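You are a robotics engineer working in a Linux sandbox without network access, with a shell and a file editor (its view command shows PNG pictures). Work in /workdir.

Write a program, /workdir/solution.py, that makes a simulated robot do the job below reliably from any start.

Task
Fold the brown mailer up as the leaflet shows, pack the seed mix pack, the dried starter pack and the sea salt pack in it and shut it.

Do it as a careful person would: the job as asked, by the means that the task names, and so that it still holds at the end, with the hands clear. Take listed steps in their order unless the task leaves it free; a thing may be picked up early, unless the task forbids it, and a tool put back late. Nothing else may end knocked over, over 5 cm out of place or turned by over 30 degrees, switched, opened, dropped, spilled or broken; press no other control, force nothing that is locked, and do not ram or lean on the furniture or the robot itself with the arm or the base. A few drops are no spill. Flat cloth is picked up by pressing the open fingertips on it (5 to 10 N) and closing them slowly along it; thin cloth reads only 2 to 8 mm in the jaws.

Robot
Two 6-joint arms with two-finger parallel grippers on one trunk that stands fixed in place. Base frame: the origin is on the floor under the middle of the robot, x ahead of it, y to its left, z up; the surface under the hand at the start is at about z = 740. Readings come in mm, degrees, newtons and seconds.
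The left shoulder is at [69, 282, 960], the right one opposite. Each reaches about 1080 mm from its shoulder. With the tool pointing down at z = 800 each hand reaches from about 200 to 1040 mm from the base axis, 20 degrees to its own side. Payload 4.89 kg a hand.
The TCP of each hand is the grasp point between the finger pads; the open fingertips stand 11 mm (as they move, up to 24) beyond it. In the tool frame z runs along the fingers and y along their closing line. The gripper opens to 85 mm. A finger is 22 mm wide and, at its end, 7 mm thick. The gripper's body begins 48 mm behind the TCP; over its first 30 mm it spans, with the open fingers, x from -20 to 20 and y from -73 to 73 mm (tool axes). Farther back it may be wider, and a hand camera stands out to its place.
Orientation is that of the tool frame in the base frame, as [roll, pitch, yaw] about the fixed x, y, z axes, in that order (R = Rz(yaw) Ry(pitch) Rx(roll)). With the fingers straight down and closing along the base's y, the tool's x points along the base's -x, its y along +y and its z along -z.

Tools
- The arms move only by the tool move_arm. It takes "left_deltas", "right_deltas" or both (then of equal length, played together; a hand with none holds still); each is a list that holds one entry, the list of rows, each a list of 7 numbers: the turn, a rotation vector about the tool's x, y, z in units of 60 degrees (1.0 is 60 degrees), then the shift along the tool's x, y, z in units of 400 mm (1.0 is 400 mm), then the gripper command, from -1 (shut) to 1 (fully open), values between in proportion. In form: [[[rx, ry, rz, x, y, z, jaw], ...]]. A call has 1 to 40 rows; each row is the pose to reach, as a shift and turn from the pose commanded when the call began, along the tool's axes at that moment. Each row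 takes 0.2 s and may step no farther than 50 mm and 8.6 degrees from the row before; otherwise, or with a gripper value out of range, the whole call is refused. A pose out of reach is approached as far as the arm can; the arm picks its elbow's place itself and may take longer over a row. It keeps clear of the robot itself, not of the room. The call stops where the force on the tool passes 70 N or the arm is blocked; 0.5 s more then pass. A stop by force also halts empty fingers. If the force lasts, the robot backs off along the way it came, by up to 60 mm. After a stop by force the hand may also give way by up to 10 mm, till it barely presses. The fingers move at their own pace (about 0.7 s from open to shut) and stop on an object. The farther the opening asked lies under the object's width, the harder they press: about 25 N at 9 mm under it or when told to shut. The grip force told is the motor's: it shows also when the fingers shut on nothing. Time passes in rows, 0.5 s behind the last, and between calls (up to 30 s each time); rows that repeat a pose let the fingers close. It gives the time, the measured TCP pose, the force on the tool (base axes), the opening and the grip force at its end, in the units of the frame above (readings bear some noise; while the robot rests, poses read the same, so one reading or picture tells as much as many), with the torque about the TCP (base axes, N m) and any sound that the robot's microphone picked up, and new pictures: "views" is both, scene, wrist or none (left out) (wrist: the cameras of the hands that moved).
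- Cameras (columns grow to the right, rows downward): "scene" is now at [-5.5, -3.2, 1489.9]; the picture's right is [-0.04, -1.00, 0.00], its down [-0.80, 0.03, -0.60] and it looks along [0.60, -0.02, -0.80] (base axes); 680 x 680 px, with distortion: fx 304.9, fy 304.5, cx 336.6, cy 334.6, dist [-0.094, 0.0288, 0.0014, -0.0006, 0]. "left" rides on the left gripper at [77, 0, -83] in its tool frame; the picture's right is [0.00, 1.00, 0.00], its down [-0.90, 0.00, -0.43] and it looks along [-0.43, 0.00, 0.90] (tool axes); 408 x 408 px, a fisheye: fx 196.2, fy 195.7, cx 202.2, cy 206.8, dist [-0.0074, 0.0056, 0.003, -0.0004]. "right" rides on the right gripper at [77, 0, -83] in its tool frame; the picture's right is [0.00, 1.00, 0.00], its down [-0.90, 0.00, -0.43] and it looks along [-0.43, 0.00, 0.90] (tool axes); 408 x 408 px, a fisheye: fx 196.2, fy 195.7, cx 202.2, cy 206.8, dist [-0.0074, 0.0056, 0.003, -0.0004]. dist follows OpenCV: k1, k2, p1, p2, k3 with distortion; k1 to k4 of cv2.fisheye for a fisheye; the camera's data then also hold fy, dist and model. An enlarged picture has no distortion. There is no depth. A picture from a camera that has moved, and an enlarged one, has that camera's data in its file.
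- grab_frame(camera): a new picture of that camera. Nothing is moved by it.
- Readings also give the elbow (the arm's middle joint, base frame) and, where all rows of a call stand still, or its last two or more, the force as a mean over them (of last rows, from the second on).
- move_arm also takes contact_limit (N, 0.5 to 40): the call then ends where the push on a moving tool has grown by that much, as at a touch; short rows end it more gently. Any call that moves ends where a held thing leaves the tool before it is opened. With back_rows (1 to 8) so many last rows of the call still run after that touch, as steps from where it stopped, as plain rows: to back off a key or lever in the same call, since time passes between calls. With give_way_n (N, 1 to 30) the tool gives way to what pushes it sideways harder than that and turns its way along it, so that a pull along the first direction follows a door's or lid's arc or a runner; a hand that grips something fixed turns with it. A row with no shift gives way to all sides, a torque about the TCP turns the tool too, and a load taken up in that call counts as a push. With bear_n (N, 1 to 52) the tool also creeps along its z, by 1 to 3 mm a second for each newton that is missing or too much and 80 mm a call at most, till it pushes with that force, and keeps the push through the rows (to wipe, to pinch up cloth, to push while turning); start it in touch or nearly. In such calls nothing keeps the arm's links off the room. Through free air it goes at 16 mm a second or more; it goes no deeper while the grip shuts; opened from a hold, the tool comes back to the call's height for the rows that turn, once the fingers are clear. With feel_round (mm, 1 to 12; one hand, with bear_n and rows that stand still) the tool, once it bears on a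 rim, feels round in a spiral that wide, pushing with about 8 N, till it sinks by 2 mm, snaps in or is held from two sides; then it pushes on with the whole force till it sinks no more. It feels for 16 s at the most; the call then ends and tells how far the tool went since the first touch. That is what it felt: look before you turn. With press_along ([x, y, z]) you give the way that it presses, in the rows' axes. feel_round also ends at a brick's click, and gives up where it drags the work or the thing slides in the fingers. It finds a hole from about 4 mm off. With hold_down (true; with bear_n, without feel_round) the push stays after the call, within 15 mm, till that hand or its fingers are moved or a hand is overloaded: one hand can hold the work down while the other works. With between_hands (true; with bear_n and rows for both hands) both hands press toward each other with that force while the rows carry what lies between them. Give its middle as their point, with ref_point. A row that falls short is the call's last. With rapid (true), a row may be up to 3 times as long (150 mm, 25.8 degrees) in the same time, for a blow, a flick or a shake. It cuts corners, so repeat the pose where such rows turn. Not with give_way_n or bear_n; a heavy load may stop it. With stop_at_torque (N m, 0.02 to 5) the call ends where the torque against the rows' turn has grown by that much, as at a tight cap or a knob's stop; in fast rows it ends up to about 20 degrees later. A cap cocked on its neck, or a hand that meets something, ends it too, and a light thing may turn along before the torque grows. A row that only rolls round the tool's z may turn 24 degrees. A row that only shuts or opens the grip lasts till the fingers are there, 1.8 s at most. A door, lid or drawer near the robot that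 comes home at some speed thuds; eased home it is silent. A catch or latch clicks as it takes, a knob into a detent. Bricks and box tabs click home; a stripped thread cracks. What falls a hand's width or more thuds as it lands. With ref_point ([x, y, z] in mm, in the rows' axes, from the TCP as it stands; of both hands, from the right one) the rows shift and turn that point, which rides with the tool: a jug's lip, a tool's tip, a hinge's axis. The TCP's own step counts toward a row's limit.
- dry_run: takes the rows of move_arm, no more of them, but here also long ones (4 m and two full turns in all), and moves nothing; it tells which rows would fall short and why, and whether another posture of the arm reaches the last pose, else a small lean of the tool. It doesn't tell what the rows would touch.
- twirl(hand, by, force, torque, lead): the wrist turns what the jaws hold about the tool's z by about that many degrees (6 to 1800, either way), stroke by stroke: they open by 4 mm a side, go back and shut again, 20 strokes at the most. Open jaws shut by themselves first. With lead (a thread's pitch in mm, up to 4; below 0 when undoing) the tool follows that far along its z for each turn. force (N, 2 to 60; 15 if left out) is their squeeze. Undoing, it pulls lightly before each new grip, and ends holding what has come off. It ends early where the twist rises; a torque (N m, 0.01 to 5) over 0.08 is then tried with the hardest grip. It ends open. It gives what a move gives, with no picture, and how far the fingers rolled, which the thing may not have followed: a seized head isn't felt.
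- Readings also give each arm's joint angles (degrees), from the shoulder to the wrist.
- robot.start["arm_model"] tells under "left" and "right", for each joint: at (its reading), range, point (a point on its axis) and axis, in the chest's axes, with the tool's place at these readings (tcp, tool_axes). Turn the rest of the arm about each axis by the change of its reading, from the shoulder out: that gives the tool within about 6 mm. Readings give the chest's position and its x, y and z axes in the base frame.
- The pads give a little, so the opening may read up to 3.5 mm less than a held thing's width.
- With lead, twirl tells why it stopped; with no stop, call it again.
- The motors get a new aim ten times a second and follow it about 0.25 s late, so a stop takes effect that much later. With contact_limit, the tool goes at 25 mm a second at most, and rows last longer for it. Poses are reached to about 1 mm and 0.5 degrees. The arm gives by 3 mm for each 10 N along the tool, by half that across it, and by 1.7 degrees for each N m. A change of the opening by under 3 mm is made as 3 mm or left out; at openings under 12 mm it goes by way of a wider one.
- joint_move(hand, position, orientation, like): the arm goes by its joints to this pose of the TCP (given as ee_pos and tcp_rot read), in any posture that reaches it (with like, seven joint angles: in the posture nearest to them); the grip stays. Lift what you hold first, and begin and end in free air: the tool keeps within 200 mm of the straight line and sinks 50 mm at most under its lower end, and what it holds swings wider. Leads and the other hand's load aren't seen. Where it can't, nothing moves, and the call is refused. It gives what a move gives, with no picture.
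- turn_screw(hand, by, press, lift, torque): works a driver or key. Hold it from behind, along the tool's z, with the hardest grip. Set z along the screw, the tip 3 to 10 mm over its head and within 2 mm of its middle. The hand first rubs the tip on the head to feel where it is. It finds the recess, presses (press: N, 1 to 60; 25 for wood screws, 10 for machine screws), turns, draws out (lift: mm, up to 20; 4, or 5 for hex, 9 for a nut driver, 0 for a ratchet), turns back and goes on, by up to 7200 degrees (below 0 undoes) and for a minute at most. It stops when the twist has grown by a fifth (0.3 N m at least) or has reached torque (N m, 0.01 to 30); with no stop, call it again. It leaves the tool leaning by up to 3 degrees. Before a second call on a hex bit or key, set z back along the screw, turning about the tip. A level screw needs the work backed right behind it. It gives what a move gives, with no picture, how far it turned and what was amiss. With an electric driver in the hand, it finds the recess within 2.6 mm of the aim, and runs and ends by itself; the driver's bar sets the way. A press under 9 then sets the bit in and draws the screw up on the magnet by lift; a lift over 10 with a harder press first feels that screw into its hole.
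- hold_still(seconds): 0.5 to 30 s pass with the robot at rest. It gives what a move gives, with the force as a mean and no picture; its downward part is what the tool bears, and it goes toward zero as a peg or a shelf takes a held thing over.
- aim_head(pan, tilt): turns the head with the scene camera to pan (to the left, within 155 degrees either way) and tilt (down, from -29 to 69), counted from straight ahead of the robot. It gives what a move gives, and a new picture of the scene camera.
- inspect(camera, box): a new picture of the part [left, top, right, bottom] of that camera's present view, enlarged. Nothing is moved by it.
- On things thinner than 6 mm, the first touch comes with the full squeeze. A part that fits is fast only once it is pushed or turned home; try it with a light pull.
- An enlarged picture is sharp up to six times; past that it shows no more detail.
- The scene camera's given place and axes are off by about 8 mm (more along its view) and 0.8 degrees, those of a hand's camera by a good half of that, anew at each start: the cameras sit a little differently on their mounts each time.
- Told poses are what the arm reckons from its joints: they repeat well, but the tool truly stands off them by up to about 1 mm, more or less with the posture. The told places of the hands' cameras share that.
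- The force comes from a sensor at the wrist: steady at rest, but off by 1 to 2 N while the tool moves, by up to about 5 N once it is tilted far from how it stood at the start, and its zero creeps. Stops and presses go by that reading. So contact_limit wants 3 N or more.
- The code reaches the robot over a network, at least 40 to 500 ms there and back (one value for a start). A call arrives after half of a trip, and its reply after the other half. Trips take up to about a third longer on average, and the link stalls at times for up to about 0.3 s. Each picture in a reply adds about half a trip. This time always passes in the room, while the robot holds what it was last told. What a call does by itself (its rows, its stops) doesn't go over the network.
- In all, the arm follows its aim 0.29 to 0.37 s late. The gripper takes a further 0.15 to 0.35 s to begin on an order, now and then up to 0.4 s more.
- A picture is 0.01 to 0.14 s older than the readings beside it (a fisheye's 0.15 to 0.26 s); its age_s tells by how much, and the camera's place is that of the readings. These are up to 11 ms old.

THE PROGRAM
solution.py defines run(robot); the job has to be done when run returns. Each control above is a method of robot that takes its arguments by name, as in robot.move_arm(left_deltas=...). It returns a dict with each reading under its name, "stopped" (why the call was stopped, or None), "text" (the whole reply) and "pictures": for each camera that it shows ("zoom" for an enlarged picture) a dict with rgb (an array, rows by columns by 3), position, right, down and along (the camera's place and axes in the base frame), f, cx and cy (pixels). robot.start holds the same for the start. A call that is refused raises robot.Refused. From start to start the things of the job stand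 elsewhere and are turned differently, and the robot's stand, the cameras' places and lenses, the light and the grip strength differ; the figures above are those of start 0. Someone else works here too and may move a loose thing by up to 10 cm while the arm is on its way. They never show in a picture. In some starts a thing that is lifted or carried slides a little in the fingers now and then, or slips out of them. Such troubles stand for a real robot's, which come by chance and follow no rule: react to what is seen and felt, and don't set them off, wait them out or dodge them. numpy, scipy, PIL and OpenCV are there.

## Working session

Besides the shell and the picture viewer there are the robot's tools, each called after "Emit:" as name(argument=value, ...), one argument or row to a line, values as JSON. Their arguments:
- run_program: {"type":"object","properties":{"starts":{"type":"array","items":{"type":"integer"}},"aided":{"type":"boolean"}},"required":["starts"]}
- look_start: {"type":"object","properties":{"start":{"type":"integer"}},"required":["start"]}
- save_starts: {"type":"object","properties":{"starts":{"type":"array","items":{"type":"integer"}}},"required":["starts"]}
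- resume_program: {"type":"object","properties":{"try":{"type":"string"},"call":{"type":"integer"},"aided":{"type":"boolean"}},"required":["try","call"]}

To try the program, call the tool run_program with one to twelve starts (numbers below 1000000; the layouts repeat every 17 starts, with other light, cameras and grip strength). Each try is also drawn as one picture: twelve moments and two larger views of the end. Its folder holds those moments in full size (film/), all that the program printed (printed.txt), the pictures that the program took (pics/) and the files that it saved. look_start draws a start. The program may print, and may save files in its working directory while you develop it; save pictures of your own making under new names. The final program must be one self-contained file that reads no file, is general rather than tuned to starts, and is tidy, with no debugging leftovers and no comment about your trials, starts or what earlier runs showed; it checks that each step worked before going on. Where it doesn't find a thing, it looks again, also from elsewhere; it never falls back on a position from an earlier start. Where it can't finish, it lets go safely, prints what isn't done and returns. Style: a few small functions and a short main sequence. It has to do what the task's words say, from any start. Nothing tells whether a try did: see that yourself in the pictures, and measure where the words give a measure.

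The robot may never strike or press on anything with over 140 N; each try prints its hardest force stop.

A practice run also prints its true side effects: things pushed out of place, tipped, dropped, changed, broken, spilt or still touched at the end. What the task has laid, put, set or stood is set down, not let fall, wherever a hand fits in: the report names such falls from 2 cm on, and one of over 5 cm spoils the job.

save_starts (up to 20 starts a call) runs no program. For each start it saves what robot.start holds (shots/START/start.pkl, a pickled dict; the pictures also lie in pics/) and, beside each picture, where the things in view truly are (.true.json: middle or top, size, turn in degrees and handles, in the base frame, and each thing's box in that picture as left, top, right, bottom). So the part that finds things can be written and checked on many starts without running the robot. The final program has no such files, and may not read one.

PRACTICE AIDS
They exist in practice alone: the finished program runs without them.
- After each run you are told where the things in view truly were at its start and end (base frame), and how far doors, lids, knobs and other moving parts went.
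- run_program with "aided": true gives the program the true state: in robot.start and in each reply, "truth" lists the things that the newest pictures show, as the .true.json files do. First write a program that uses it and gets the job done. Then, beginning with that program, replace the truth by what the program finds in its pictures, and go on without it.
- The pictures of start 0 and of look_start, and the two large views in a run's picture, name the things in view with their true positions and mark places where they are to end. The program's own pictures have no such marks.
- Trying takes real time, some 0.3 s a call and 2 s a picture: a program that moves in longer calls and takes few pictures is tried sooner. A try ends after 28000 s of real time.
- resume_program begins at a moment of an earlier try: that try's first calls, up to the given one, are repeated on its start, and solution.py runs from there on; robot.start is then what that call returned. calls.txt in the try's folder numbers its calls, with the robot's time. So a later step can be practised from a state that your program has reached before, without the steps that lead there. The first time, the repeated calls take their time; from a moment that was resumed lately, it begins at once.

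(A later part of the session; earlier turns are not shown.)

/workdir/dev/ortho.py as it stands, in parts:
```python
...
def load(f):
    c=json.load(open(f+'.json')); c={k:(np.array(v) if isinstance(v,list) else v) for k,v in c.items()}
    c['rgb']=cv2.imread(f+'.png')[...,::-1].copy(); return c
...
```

View /workdir/pics/s.png

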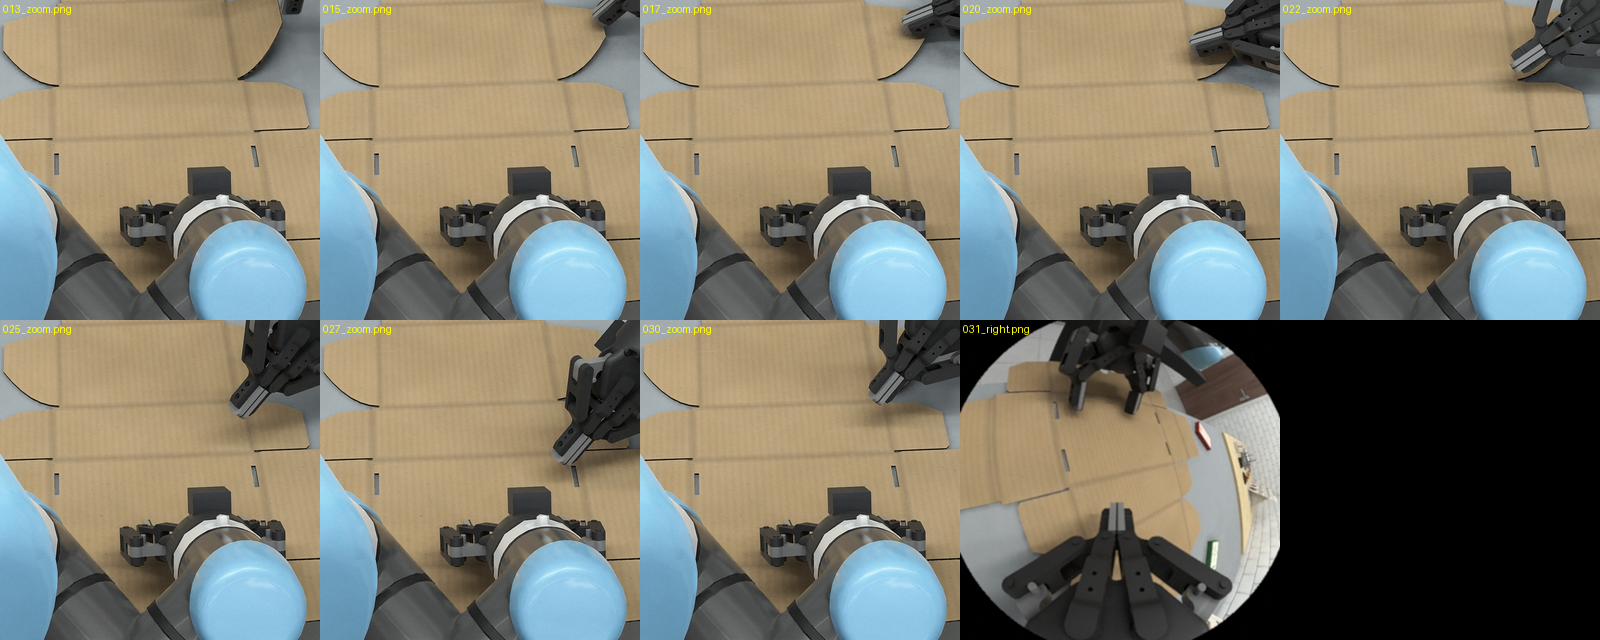

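```bash
cd /workdir; ls; ls dev runs; cat dev/base.py; cat dev/x.py
```

```text
dev
geo.py
pics
runs
shots
solution.py
start0
dev:
base.py
e1.py
e2.py
e3.py
e4.py
e5.py
kin.py
mk.sh
o2.py
ortho.py
p.sh
sheet.py
v.sh
x.py

runs:
002_start0
003_start0
004_start0
005_start4
006_start4
007_start4
008_start12
009_start12
010_start12
011_start12
012_start12
import numpy as np, cv2
from scipy.spatial.transform import Rotation as Rot, Slerp
np.set_printoptions(precision=1, suppress=True, linewidth=200)
SIDES = ('left', 'right')

def unit(v):
    v = np.asarray(v, float)
    return v / np.linalg.norm(v)

def pose(R, p):
    T = np.eye(4); T[:3, :3] = R; T[:3, 3] = p
    return T

def rot(axis, deg):
    return Rot.from_rotvec(unit(axis) * np.radians(deg)).as_matrix()

def tool(p, z=(0, 0, -1), x=(-1, 0, 0)):
    z = unit(z); x = unit(np.asarray(x, float) - z * np.dot(x, z))
    return pose(np.column_stack([x, np.cross(z, x), z]), p)

def blend(A, B, s):
    w = Rot.from_matrix(A[:3, :3].T @ B[:3, :3]).as_rotvec()
    return pose(A[:3, :3] @ Rot.from_rotvec(w * s).as_matrix(), A[:3, 3] + s * (B[:3, 3] - A[:3, 3]))

def gap(A, B):
    return np.linalg.norm(A[:3, 3] - B[:3, 3]), np.degrees(Rot.from_matrix(A[:3, :3].T @ B[:3, :3]).magnitude())

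class Rig:
    def __init__(self, robot):
        self.robot = robot
        self.last = robot.start
        self.cmd = {s: self.measured(s) for s in SIDES}
        self.jaw = {s: self.last[s + '_width'] for s in SIDES}
        self.n = 0
    def measured(self, s):
        return pose(Rot.from_euler('xyz', self.last[s + '_tcp_rot'], degrees=True).as_matrix(), self.last[s + '_ee_pos'])
    def force(self, s):
        return np.array(self.last[s + '_force'])
    def play(self, rows, **opts):
        n = max(len(r) for r in rows.values())
        for i in range(0, n, 40):
            args = {}; ends = {}
            for s, r in rows.items():
                r = (r + [r[-1]] * (n - len(r)))[i:i + 40]
                inv = np.linalg.inv(self.cmd[s])
                args[s + '_deltas'] = [[[*map(float, Rot.from_matrix((inv @ T)[:3, :3]).as_rotvec() / np.radians(60)), *map(float, (inv @ T)[:3, 3] / 400), float(np.clip(j / 42.5 - 1, -1, 1))] for T, j in r]]
                ends[s] = r[-1]
            self.last = self.robot.move_arm(**args, **opts)
            self.n += 1
            for s in rows:
                self.cmd[s], self.jaw[s] = ends[s]
                if self.last['stopped'] or 'bear_n' in opts or 'give_way_n' in opts:
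                    self.cmd[s] = self.measured(s)
            if self.last['stopped']:
                if 'as was asked' not in self.last['stopped']: print('   stop:', self.last['stopped'][:200])
                break
        return self.last
    def go(self, left=None, right=None, step=40, turn=8, **opts):
        """each: list of waypoints T or (T, jaw)"""
        ways = {s: w if isinstance(w, list) else [w] for s, w in zip(SIDES, (left, right)) if w is not None}
        m = max(len(w) for w in ways.values())
        rows = {s: [] for s in ways}
        at = {s: (self.cmd[s], self.jaw[s]) for s in ways}
        for k in range(m):
            to = {}
            for s, w in ways.items():
                g = w[min(k, len(w) - 1)]
                to[s] = g if isinstance(g, tuple) else (g, at[s][1])
            n = 1
            for s in ways:
                d, a = gap(at[s][0], to[s][0])
                n = max(n, int(np.ceil(d / step)), int(np.ceil(a / turn)))
            for s in ways:
                rows[s] += [(blend(at[s][0], to[s][0], (i + 1) / n), to[s][1]) for i in range(n)]
            at = to
        return self.play(rows, **opts)

def truth(r):
    return {t['name'].replace('brown mailer ', ''): t for t in r.get('truth', [])}

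def mailer_frame(r):
    t = truth(r)['brown mailer']
    return pose(rot((0, 0, 1), t['yaw']), [*t['centre'][:2], 740.0])

def angles(r):
    T = truth(r)
    m = T.get('brown mailer', {})
    return 'box %s %s tilt %s | ' % (m.get('centre'), m.get('yaw'), m.get('tilt')) + ', '.join('%s %g' % (n, t['now']) for n, t in sorted(T.items()) if 'now' in t and abs(t['now']) > 0.5)

def project(cam, P):
    P = np.asarray(P, float)
    Q = (P.reshape(-1, 3) - cam['position']) @ np.array([cam['right'], cam['down'], cam['along']]).T
    fy = cam.get('fy', cam['f'])
    x, y = Q[:, 0] / Q[:, 2], Q[:, 1] / Q[:, 2]
    d = cam.get('dist')
    if cam.get('model') == 'fisheye':
        r = np.hypot(Q[:, 0], Q[:, 1]) + 1e-9
        th = np.arctan2(r, Q[:, 2])
        k = th * (1 + d[0] * th**2 + d[1] * th**4 + d[2] * th**6 + d[3] * th**8) / r
        x, y = Q[:, 0] * k, Q[:, 1] * k
    elif d is not None:
        r2 = x * x + y * y
        k = 1 + d[0] * r2 + d[1] * r2**2 + d[4] * r2**3
        x, y = x * k + 2 * d[2] * x * y + d[3] * (r2 + 2 * x * x), y * k + d[2] * (r2 + 2 * y * y) + 2 * d[3] * x * y
    return np.stack([cam['f'] * x + cam['cx'], fy * y + cam['cy']], -1).reshape(*P.shape[:-1], 2)

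def zoom_at(robot, camera, cam, P, half):
    u, v = project(cam, P)
    n = cam['rgb'].shape[0]
    u = np.clip(u, half, n - half); v = np.clip(v, half, n - half)
    return robot.inspect(camera=camera, box=[int(u - half), int(v - half), int(u + half), int(v + half)])
class X(Rig):
    def frame(self, M):
        self.M = M; self.Mi = np.linalg.inv(M)
    def P(self, p, z=(0,0,-1), x=(0,-1,0), tip=23.7):
        T = self.M @ tool(p, z, x)
        T[:3,3] -= T[:3,2]*tip
        return T
    def tip(self, s, tip=23.7):
        return (self.Mi @ self.measured(s) @ [0,0,tip,1])[:3]
    def rep(self, tag, look=None):
        out = '%s c%d' % (tag, self.n)
        for s in SIDES:
            out += ' %s %s F%s' % (s[0].upper(), self.tip(s), self.Mi[:3,:3] @ self.force(s))
        for l in self.last['text'].split('\n'):
            if any(k in l for k in ('sound','click','reach','short','heard','thud')): out += ' !! ' + l[:150]
        print(out)
        if look: self.see(look)
    def see(self, cam='scene', p=(0,0,40), half=60):
        self.n += 1
        if cam == 'scene':
            r = zoom_at(self.robot, 'scene', self.robot.start['pictures']['scene'] if not hasattr(self,'scene') else self.scene, (self.M @ [*p,1])[:3], half)
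        else:
            r = self.robot.grab_frame(camera=cam)
        print('    ', angles(r))
        return r
    def still(self, t=0.5):
        self.last = self.robot.hold_still(seconds=t); self.n += 1
    def press(self, s, T, n=15):
        self.go(**{s: T}, contact_limit=3, step=3)
        self.go(**{s: [self.cmd[s]]*4}, bear_n=n, hold_down=True)
    def C(self, c, d=(0,0,1), x=(0,-1,0), off=(0,0,23.7)):
        T = self.M @ tool(c, -np.asarray(d,float), x)
        T[:3,3] -= T[:3,:3] @ off
        return T
def sc(a): return np.sin(np.radians(a)), np.cos(np.radians(a))
def lean(a, psi):
    s,c = sc(a); sp,cp = sc(psi)
    return np.array([s*cp, s*sp, c])
def pin(g, s, T, n=25):
    g.go(**{s: T}, contact_limit=3, step=3)
    way = [float(v) for v in g.cmd[s][:3,:3].T @ [0,0,-1]]
    g.go(**{s: [g.cmd[s]]*4}, bear_n=n, hold_down=True, press_along=way)
def along(g, s, d):
    return [float(v) for v in g.cmd[s][:3,:3].T @ g.M[:3,:3] @ unit(d)]
def shifted(g, T, d):
    T = T.copy(); T[:3,3] += g.M[:3,:3] @ np.asarray(d,float); return T
def find_edge(g, s, T, inward):
    """T: pose with the finger's face at the nominal edge, tip on the table"""
    inward = unit(inward)
    g.go(**{s: shifted(g,T,-7*inward+[0,0,6])})
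    g.go(**{s: shifted(g,T,-7*inward+[0,0,-4])}, contact_limit=3, step=2)
    f0 = g.force(s); dz = g.cmd[s][2,3]-T[2,3]
    for k in (0, 1.2, 2.4, 3.6, 4.8, 6):
        goal = shifted(g,T,k*inward+[0,0,g.cmd[s][2,3]-T[2,3]])
        g.go(**{s: [goal]*3}, step=2, bear_n=1.5)
        f = -(g.force(s)-f0) @ g.M[:3,:3] @ inward
        print('   edge', k, round(f,1), g.tip(s))
        if f > 3: break
    return g.Mi[:3,:3] @ (g.measured(s)[:3,3]-T[:3,3])
```

```bash
cd /workdir; cat dev/e3.py; echo ------; cat dev/e4.py; echo -----; cat dev/e5.py; cat dev/mk.sh dev/p.sh dev/v.sh dev/sheet.py dev/ortho.py dev/kin.py
```

```text
def run(robot):
    g = X(robot); g.frame(pose(rot((0,0,1),-90.2),[553,-108,740])); P = g.P
    xr = (0,-1,0); X0=25
    kw=dict(z=(0.35,-0.35,-1), x=(-1,0,0))
    g.go(left=(P((X0,45,40),**kw),0), right=(P((X0,-152,40),x=xr),0))
    g.go(left=P((X0,45,12),**kw), right=P((X0,-152,5),x=xr))
    g.press('left', P((X0,45,-3),**kw), 25)
    g.go(right=P((X0,-152,-3),x=xr), contact_limit=3, step=2); g.rep('table')
    g.go(right=[P((X0,-148,0),x=xr)]*2+[P((X0,-144,0),x=xr)]*4, step=1.5, bear_n=1.5); g.rep('edge')
    def at(a, r=69):
        a = np.radians(a)
        return P((X0,-64-11-r*np.cos(a), r*np.sin(a)), x=xr)
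    g.go(right=[at(2),at(4),at(6),at(10)], step=2); g.rep('10', 'scene')
    g.go(right=[at(15),at(20),at(25)], step=4); g.rep('25', 'scene')
    g.go(right=at(25,85), step=4); g.rep('free', 'scene')
    def push(a, h=45):   # finger's lower corner against the wall's outside
        a = np.radians(a)
        y = -64 - 11 - 1.5 - (71*np.cos(a) if a < np.pi/2 else h/np.tan(a))
        return P((X0,y,min(h, 71*np.sin(a)-12)), x=xr)
    def over(a, r=55):
        a = np.radians(a)
        return P((X0,-64-11-r*np.cos(a)-1.5, r*np.sin(a)+1.5), x=xr)
    g.go(right=P((X0,-155,1),x=xr), step=10)
    g.go(right=P((X0,-144,1),x=xr), step=3)
    g.go(right=[at(a,68) for a in range(4,40,4)], step=6)
    for amax in (45, 60, 75, 90, 105, 120, 135, 150):
        g.go(right=[push(a) for a in range(40,min(amax,90)+1,5)]+[over(a) for a in range(95,amax+1,5)], step=8); g.still(); g.rep('max %d'%amax, 'scene')
        if amax>90: g.go(right=over(100), step=10)
        g.go(right=P((X0,-150,12),x=xr), step=10); g.rep('free', 'scene')
    g.still(20); g.rep('later','scene')
------
def run(robot):
    g = X(robot); g.frame(pose(rot((0,0,1),-88.0),[484,-55,740])); C = g.C
    E = (11,0,23.7)
    W = lambda c, L=0: C(c, lean(L,0), (-1,0,1 if L>30 else 0), E)
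    H = lambda z: C((30,-38,z), lean(42,-90), (0,-1,0), (11,0,10.1))
    g.go(left=(H(50),85), right=(W((165,210,40)),0))
    g.go(left=H(8), right=W((165,210,6)))
    pin(g,'left',H(-3),30); g.rep('press')
    d = find_edge(g,'right',W((158,210,0)),(-1,0,0)); print(d)
    def arc(e): 
        s,c = sc(e); return np.array((97+61*c, 210, 61*s))+d
    g.go(right=[W(arc(e)) for e in (1,2,4,7,10,15,20,25,30,35)], step=3, bear_n=6, press_along=along(g,'right',(-1,0,0))); g.rep('wing', 'scene')
    g.go(right=[W(arc(35)+[-2,0,-2],15), W((142,208,27),35)], step=5); g.rep('under', 'scene')
    g.go(right=[W((130,200,27),60)], step=5); g.rep('under', 'scene')
    g.go(right=[W((105,185,32),68), W((88,165,35),68)], step=8); g.rep('lid', 'scene')
    def wall(a, r, L, psi):
        s,c = sc(a); s2,c2 = sc(min(a,90))
        return C((85, 64+r*c+1.4*s, 1.4+r*s-1.4*c), lean(L,psi), (0,-s2,c2), E)
    g.go(right=[wall(30,90,66,10), wall(45,68,63,22)], step=8); g.rep('45', 'scene')
    g.go(right=[wall(60,58,60,30), wall(75,58,55,35), wall(90,58,50,35)], step=8); g.rep('90', 'scene')
    g.go(right=[wall(a,58,50,35) for a in (100,110,120,130,140)], step=8); g.rep('140', 'scene')
    g.go(right=[wall(a,58,50,35) for a in (120,100,80,65)], step=15); g.rep('free', 'scene')
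    g.see('right')
-----
def run(robot):
    g = X(robot); g.frame(pose(rot((0,0,1),-88.0),[484,-55,740])); C = g.C
    E = (11,0,23.7)
    W = lambda c, L=0: C(c, lean(L,0), (-1,0,1 if L>30 else 0), E)
    H = lambda z: C((30,-38,z), lean(42,-90), (0,-1,0), (11,0,10.1))
    g.go(left=(H(50),85), right=(W((165,210,40)),0))
    g.go(left=H(8), right=W((165,210,6)))
    pin(g,'left',H(-3),30)
    for mode,val,L in (('b',3,0),('b',5,0),('b',7,0),('p',0,0),('p',0.7,0),('p',0,4),('p',0,-4),('b',5,-4)):
        d = find_edge(g,'right',W((158,210,0),L),(-1,0,0))
        def arc(e,k=0): 
            s,c = sc(e); return np.array((97+61*c-k, 210, 61*s))+d
        if mode=='b':
            g.go(right=[W(arc(e),L) for e in (1,2,4,6,8,10)], step=3, bear_n=val, press_along=along(g,'right',(-1,0,0)))
        else:
            g.go(right=[W(arc(e,val),L) for e in (1,2,4,6,8,10)], step=3)
        g.rep('%s %s %s'%(mode,val,L), 'right')
        g.go(right=W((166,210,11)))
#!/bin/bash
cd /workdir; cat "$@" > solution.py; python3 -c "import ast;ast.parse(open('solution.py').read())"
#!/bin/bash
cd /workdir; d=$(ls -d runs/* | tail -1); echo $d; cat $d/printed.txt | cut -c1-330
#!/bin/bash
# v.sh [cols size] : sheet of the last run's own pictures
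cd /workdir; d=$(ls -d runs/* | tail -1); python3 dev/sheet.py pics/s.png ${1:-4} ${2:-400} $(ls $d/pics/*.png | grep -v '/000_' | tail -${3:-12})
import sys,glob
from PIL import Image, ImageDraw
out=sys.argv[1]; cols=int(sys.argv[2]); size=int(sys.argv[3]); fs=sys.argv[4:]
rows=(len(fs)+cols-1)//cols
W=Image.new('RGB',(cols*size,rows*size))
for i,f in enumerate(fs):
    im=Image.open(f).convert('RGB'); k=size/max(im.size); im=im.resize((int(im.size[0]*k),int(im.size[1]*k)),Image.LANCZOS)
    ImageDraw.Draw(im).text((3,3),f.split('/')[-1],fill=(255,255,0))
    W.paste(im,((i%cols)*size,(i//cols)*size))
W.save(out)
import sys,json; sys.path.insert(0,'dev')
from base import *
def load(f):
    c=json.load(open(f+'.json')); c={k:(np.array(v) if isinstance(v,list) else v) for k,v in c.items()}
    c['rgb']=cv2.imread(f+'.png')[...,::-1].copy(); return c
def ortho(c,M,x0,x1,y0,y1,k,z=3):
    X,Y=np.meshgrid(np.arange(x0,x1,1/k),np.arange(y1,y0,-1/k))
    P=np.stack([X,Y,0*X+z],-1)@M[:3,:3].T+M[:3,3]
    uv=project(c,P).astype(np.float32)
    im=cv2.remap(c['rgb'],uv[...,0],uv[...,1],cv2.INTER_CUBIC)
    return im
def grid(im,x0,x1,y0,y1,k,d=20):
    for x in range(int(np.ceil(x0/d)*d),x1,d):
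        for y in range(int(np.ceil(y0/d)*d),y1,d):
            cv2.drawMarker(im,(int((x-x0)*k),int((y1-y)*k)),(255,0,0),cv2.MARKER_CROSS,5)
        cv2.putText(im,str(x),(int((x-x0)*k)-10,12),0,0.4,(0,0,255))
    for y in range(int(np.ceil(y0/d)*d),y1,d): cv2.putText(im,str(y),(2,int((y1-y)*k)+4),0,0.4,(0,0,255))
    return im
if __name__=='__main__':
    M=pose(rot((0,0,1),-100.6),[648,32,740])
    a=grid(ortho(load('runs/003_start0/pics/003_zoom'),M,80,280,-150,90,4),80,280,-150,90,4)
    b=grid(ortho(load('runs/003_start0/pics/006_zoom'),M,60,260,10,340,4),60,260,10,340,4)
    W=np.zeros((1320,1600,3),np.uint8); W[:960,:800]=a; W[:,800:]=b
    cv2.imwrite('pics/s.png',W[...,::-1])
import pickle, numpy as np
from scipy.spatial.transform import Rotation as Rot
S=pickle.load(open('/workdir/shots/0/start.pkl','rb'))
AM=S['arm_model']
def fk(side,q,pts=False):
    m=AM[side]; T=np.eye(4); out=[]
    for i in range(7):
        a=np.array(m['axis'][i]); p=np.array(m['point'][i])
        out.append(((T@[*p,1])[:3]+[0,0,960],T[:3,:3]@a))
        if i==2: continue
        R=Rot.from_rotvec(a/np.linalg.norm(a)*np.radians(q[i]-m['at'][i])).as_matrix()
        D=np.eye(4); D[:3,:3]=R; D[:3,3]=p-R@p; T=T@D
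    E=np.eye(4); E[:3,:3]=Rot.from_matrix(np.array(m['tool_axes']).T).as_matrix(); E[:3,3]=m['tcp']
    E=T@E; E[2,3]+=960
    return (E,out) if pts else E
def ik(side,T,q0=None,it=60):
    q=np.array(q0 if q0 is not None else AM[side]['at'],float); rg=np.array(AM[side]['range'])
    for _ in range(it):
        E,o=fk(side,q,True)
        e=np.r_[T[:3,3]-E[:3,3],200*Rot.from_matrix(T[:3,:3]@E[:3,:3].T).as_rotvec()]
        if np.linalg.norm(e)<.2: break
        J=np.array([np.r_[np.cross(a,E[:3,3]-p),200*a] for p,a in o]).T
        dq=np.degrees(np.linalg.solve(J.T@J+30*np.eye(7),J.T@e))
        q=np.clip(q+dq*min(1,12/abs(dq).max()),rg[:,0],rg[:,1])
    return q,np.linalg.norm(e)
if __name__=='__main__':
    np.set_printoptions(precision=1,suppress=True)
    print(fk('right',[23.9,46.7,0,58.8,84.4,76.1,32.3]))
    E,o=fk('right',AM['right']['at'],True); print([p for p,a in o])
```

View /workdir/start0/pics/000_scene.png

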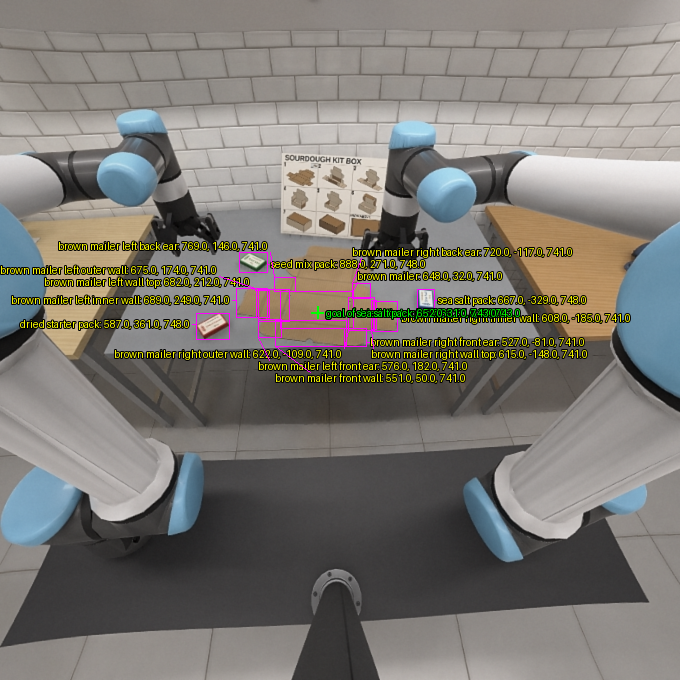

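```bash
cd /workdir; ls pics runs/002_start0 runs/002_start0/pics runs/012_start12 runs/012_start12/pics runs/012_start12/film; cat runs/012_start12/printed.txt | cut -c1-330; cat geo.py | head -50
```

```text
pics:
all.png
s.png

runs/002_start0:
calls.txt
film
film.png
pics
printed.txt
solution.py

runs/002_start0/pics:
000_left.json
000_left.png
000_right.json
000_right.png
000_scene.json
000_scene.png
001_zoom.json
001_zoom.png
002_zoom.json
002_zoom.png

runs/012_start12:
calls.txt
film
film.png
pics
printed.txt
solution.py

runs/012_start12/film:
00_0s.png
01_6s.png
02_6s.png
03_12s.png
04_17s.png
05_17s.png
06_23s.png
07_23s.png
08_28s.png
09_33s.png
10_33s.png
11_33s.png

runs/012_start12/pics:
000_left.json
000_left.png
000_right.json
000_right.png
000_scene.json
000_scene.png
013_zoom.json
013_zoom.png
015_zoom.json
015_zoom.png
017_zoom.json
017_zoom.png
020_zoom.json
020_zoom.png
022_zoom.json
022_zoom.png
025_zoom.json
025_zoom.png
027_zoom.json
027_zoom.png
030_zoom.json
030_zoom.png
031_right.json
031_right.png
press c4 L [ 30.7 -20.9   1.4] F[-3.  -0.4 29.8] R [176.3 209.6   6.7] F[0.1 0.2 0.2]
   edge 0 2.7 [170.4 210.3   0.7]
   edge 1.2 5.9 [169.2 210.8   0.7]
[0.2 0.7 0.7]
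wing c9 L [ 30.8 -21.1   1.4] F[-1.9 -1.1 30.5] R [161.4 210.1  33.8] F[ 3.5 -0.8 -0.5]
     box [484.0, -55.0, 741.0] -88.0 tilt 0 | right lid wing 10.4
under c11 L [ 30.8 -21.1   1.4] F[-2.3 -1.3 30.7] R [149.8 208.1  22.2] F[-0.3  0.5 -0.6]
     box [484.0, -55.0, 741.0] -88.0 tilt 0 | right lid wing 8
under c13 L [ 30.8 -21.1   1.4] F[-2.3 -1.3 30.8] R [133.6 200.3  18.8] F[-0.3  0.9 -1.7]
     box [484.0, -55.0, 741.0] -88.0 tilt 0 | right lid wing 6.9
lid c15 L [ 30.9 -21.1   1.4] F[-1.5 -1.  30.3] R [ 90.9 165.3  25.5] F[-0.3  0.8 -2.2]
     box [484.0, -55.0, 741.0] -88.0 tilt 0 | right lid wing 6.9
45 c17 L [ 30.9 -21.1   1.4] F[-1.2 -1.3 30.8] R [ 84.4 121.4  42.5] F[ 0.2  0.5 -1.9]
     box [484.0, -55.0, 741.0] -88.0 tilt 0 | right lid wing 6.9
90 c19 L [ 30.9 -21.1   1.4] F[-0.9 -1.2 30.7] R [80.3 75.6 57. ] F[-0.1 -0.4 -1.4]
     box [484.0, -55.0, 741.0] -88.0 tilt 0 | right lid wing 6.9
140 c21 L [ 30.9 -21.    1.4] F[-1.5 -1.  30.5] R [79.9 30.8 37.6] F[ 0.4 -0.2 -1.1]
     box [484.0, -55.0, 741.0] -88.0 tilt 0 | right lid wing 6.9
free c23 L [ 30.9 -21.    1.4] F[-1.4 -1.1 30.1] R [82.6 99.3 48.5] F[ 0.3 -0.2 -1.8]
     box [484.0, -55.0, 741.0] -88.0 tilt 0 | right lid wing 6.9
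     box [484.0, -55.0, 741.0] -88.0 tilt 0 | right lid wing 6.9
import json,numpy as np,collections
acc=collections.defaultdict(lambda:collections.defaultdict(list))
for s in range(17):
    seen={}
    for c in ['scene','left','right']:
        d=json.load(open(f'shots/{s}/pics/000_{c}.true.json'))
        for t in d['things']: seen[t['name']]=t
    m=seen['brown mailer']; a=np.radians(m['yaw']); c=np.array(m['centre']);c[2]=740
    R=np.array([[np.cos(a),-np.sin(a),0],[np.sin(a),np.cos(a),0],[0,0,1]])
    for n,t in seen.items():
        if 'moves' in t:
            acc[n]['centre'].append(R.T@(np.array(t['centre'])-c))
            acc[n]['pivot'].append(R.T@(np.array(t['pivot'])-c))
            acc[n]['axis'].append(R.T@(np.array(t['axis'])))
            acc[n]['so'].append(t['shut_open'])
            if 'handles' in t: acc[n]['h'].append(R.T@(np.array(t['handles'][0])-c))
np.set_printoptions(precision=1,suppress=True)
for n in sorted(acc):
    print(n[13:],len(acc[n]['centre']),{k:np.mean(v,0) for k,v in acc[n].items()})
```

View /workdir/runs/002_start0/pics/001_zoom.png

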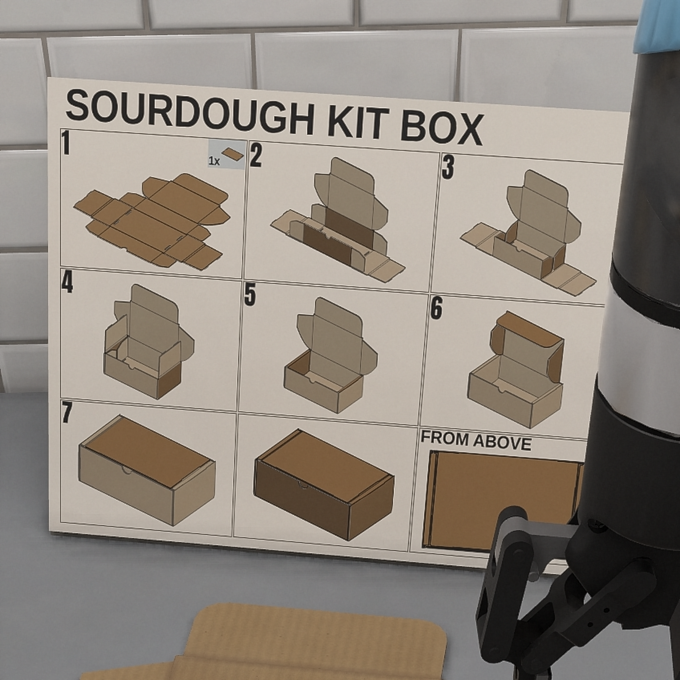

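View /workdir/runs/012_start12/film.png

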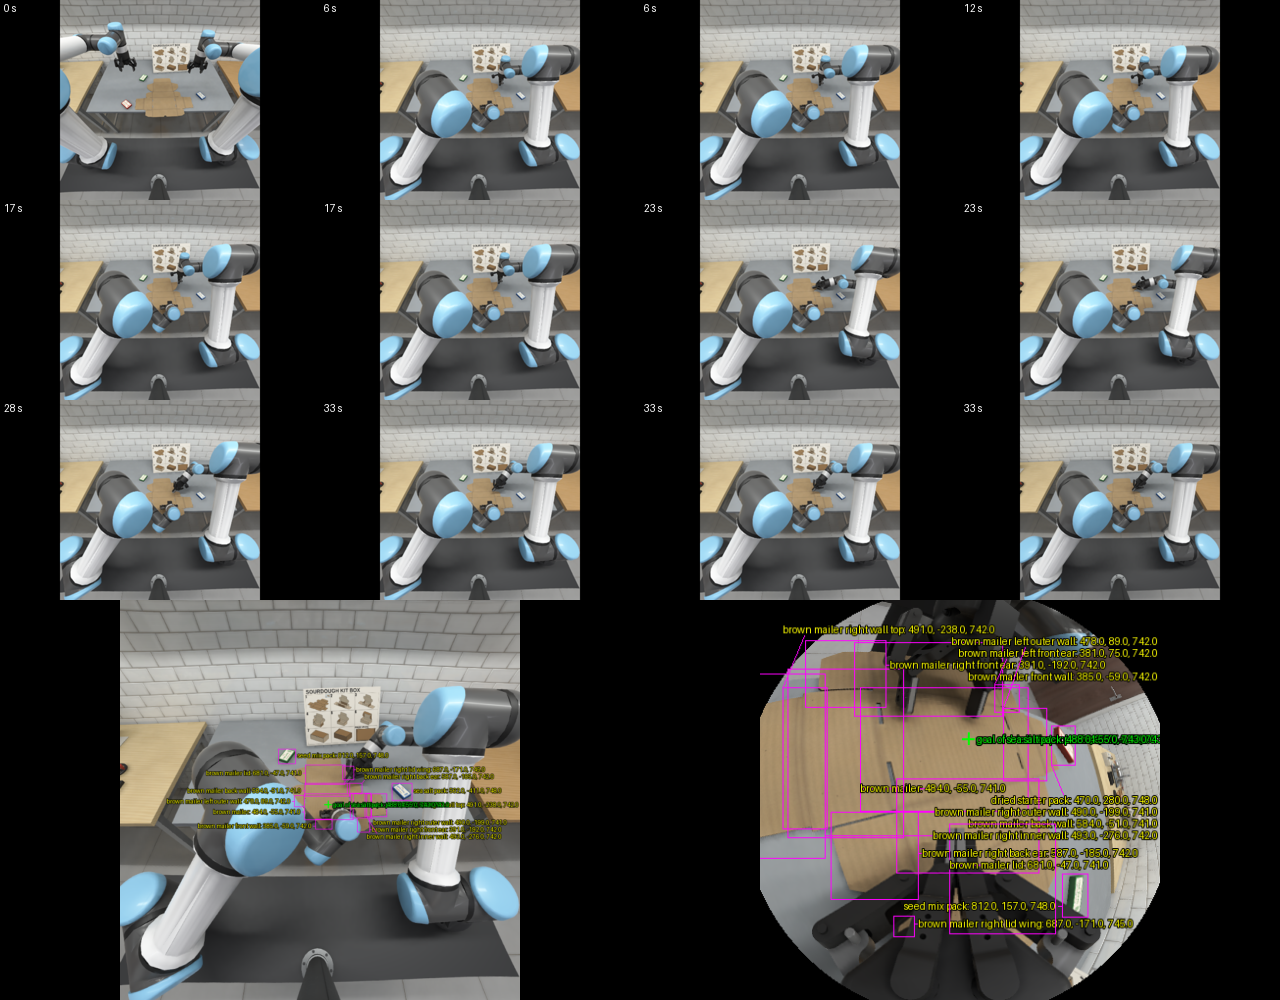

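```bash
cd /workdir; python3 geo.py; python3 -c "
import json
d=json.load(open('shots/12/pics/000_scene.true.json'))
for t in d['things'][:8]: print(t)
print([k for k in d])
"
```

```text
back wall 10 {'centre': array([-0.1, 99.6,  1. ]), 'pivot': array([-0. , 63.8,  1. ]), 'axis': array([1., 0., 0.]), 'so': array([90.,  0.])}
front wall 10 {'centre': array([  0.1, -99.3,   1. ]), 'pivot': array([  0.1, -64. ,   1. ]), 'axis': array([-1., -0.,  0.]), 'so': array([90.,  0.])}
left back ear 13 {'centre': array([-134. ,   97.9,    1. ]), 'pivot': array([-104.9,  100.1,    1. ]), 'axis': array([-0.,  1.,  0.]), 'so': array([90.,  0.]), 'h': array([-157.1,   94.2,    1. ])}
left front ear 8 {'centre': array([-133.7,  -98.4,    1. ]), 'pivot': array([-104.9, -100.4,    1. ]), 'axis': array([-0.,  1.,  0.]), 'so': array([90.,  0.]), 'h': array([-156.8,  -94.4,    1. ])}
left inner wall 13 {'centre': array([-221.3,   -0.2,    1. ]), 'pivot': array([-186. ,    0.1,    1. ]), 'axis': array([-0.,  1.,  0.]), 'so': array([90.,  0.]), 'h': array([-248.4,   -0.1,    1. ])}
left lid wing 8 {'centre': array([-123.8,  197.8,    1. ]), 'pivot': array([-97.2, 195.7,   1. ]), 'axis': array([-0.,  1.,  0.]), 'so': array([90.,  0.]), 'h': array([-151.2,  210.7,    1. ])}
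left outer wall 10 {'centre': array([-144. ,    0.2,    1. ]), 'pivot': array([-108.3,   -0. ,    1. ]), 'axis': array([-0.,  1.,  0.]), 'so': array([90.,  0.])}
left wall top 11 {'centre': array([-183.1,   -0.2,    1. ]), 'pivot': array([-179.3,   -0.1,    1. ]), 'axis': array([-0.,  1.,  0.]), 'so': array([90.,  0.])}
lid 5 {'centre': array([  0. , 197.3,   1. ]), 'pivot': array([  0.1, 134.8,   1. ]), 'axis': array([ 1., -0.,  0.]), 'so': array([90.,  0.])}
right back ear 15 {'centre': array([133.6,  98.4,   1. ]), 'pivot': array([104.6, 100.3,   1. ]), 'axis': array([ 0., -1.,  0.]), 'so': array([90.,  0.]), 'h': array([156.6,  94.4,   1. ])}
right front ear 17 {'centre': array([133.8, -98. ,   1. ]), 'pivot': array([ 105. , -100.1,    1. ]), 'axis': array([ 0., -1.,  0.]), 'so': array([90.,  0.]), 'h': array([157.1, -94.1,   1. ])}
right inner wall 15 {'centre': array([220.9,   0.4,   1. ]), 'pivot': array([186.1,   0.4,   1. ]), 'axis': array([ 0., -1.,  0.]), 'so': array([90.,  0.]), 'h': array([248.3,   0.4,   1. ])}
right lid wing 13 {'centre': array([123.5, 198. ,   1. ]), 'pivot': array([ 96.7, 195.7,   1. ]), 'axis': array([ 0., -1.,  0.]), 'so': array([90.,  0.]), 'h': array([150.7, 210.9,   1. ])}
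right outer wall 16 {'centre': array([144. ,   0.3,   1. ]), 'pivot': array([108.2,   0.1,   1. ]), 'axis': array([ 0., -1.,  0.]), 'so': array([90.,  0.])}
right wall top 16 {'centre': array([182.8,   0.4,   1. ]), 'pivot': array([179.1,   0.3,   1. ]), 'axis': array([ 0., -1.,  0.]), 'so': array([90.,  0.])}
tuck flap 5 {'centre': array([ -0.1, 291.8,   1. ]), 'pivot': array([ -0.2, 259.6,   1. ]), 'axis': array([ 1., -0.,  0.]), 'so': array([90.,  0.]), 'h': array([ -0.3, 315.7,   1. ])}
{'name': 'brown mailer', 'centre': [484.0, -55.0, 741.0], 'size': [216.0, 128.0, 3.0], 'yaw': -88.0, 'tilt': 0, 'foot_top_z': [740.0, 743.0], 'box': [313, 329, 398, 374]}
{'name': 'seed mix pack', 'centre': [812.0, 157.0, 748.0], 'size': [90.0, 55.0, 16.0], 'yaw': 155.0, 'tilt': 0, 'foot_top_z': [740.0, 756.0], 'box': [269, 253, 298, 278]}
{'name': 'brown mailer inside', 'top': [488.0, -55.0, 743.0], 'size': [172.0, 101.0], 'yaw': -88.0}
{'name': 'dried starter pack', 'centre': [470.0, 280.0, 748.0], 'size': [85.0, 55.0, 16.0], 'yaw': 48.0, 'tilt': 0, 'foot_top_z': [740.0, 756.0], 'box': [208, 338, 245, 372]}
{'name': 'sea salt pack', 'centre': [562.0, -411.0, 748.0], 'size': [80.0, 50.0, 16.0], 'yaw': 30.0, 'tilt': 0, 'foot_top_z': [740.0, 756.0], 'box': [462, 311, 496, 340]}
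{'name': 'brown mailer right back ear', 'centre': [587.0, -186.0, 741.0], 'handles': [[584.0, -209.0, 741.0]], 'moves': 'turns', 'axis': [-1.0, -0.03, 0.0], 'pivot': [588.0, -157.0, 741.0], 'now': 0.0, 'shut_open': [90.0, 0.0], 'box': [387, 311, 411, 329]}
{'name': 'brown mailer right inner wall', 'centre': [492.0, -276.0, 741.0], 'handles': [[492.0, -303.0, 741.0]], 'moves': 'turns', 'axis': [-1.0, -0.03, 0.0], 'pivot': [490.0, -241.0, 741.0], 'now': 0.0, 'shut_open': [90.0, 0.0], 'box': [419, 329, 453, 368]}
{'name': 'brown mailer right wall top', 'centre': [490.0, -238.0, 741.0], 'moves': 'turns', 'axis': [-1.0, -0.03, 0.0], 'pivot': [490.0, -234.0, 741.0], 'now': 0.0, 'shut_open': [90.0, 0.0], 'box': [417, 329, 427, 368]}
['time_s', 'things']
```

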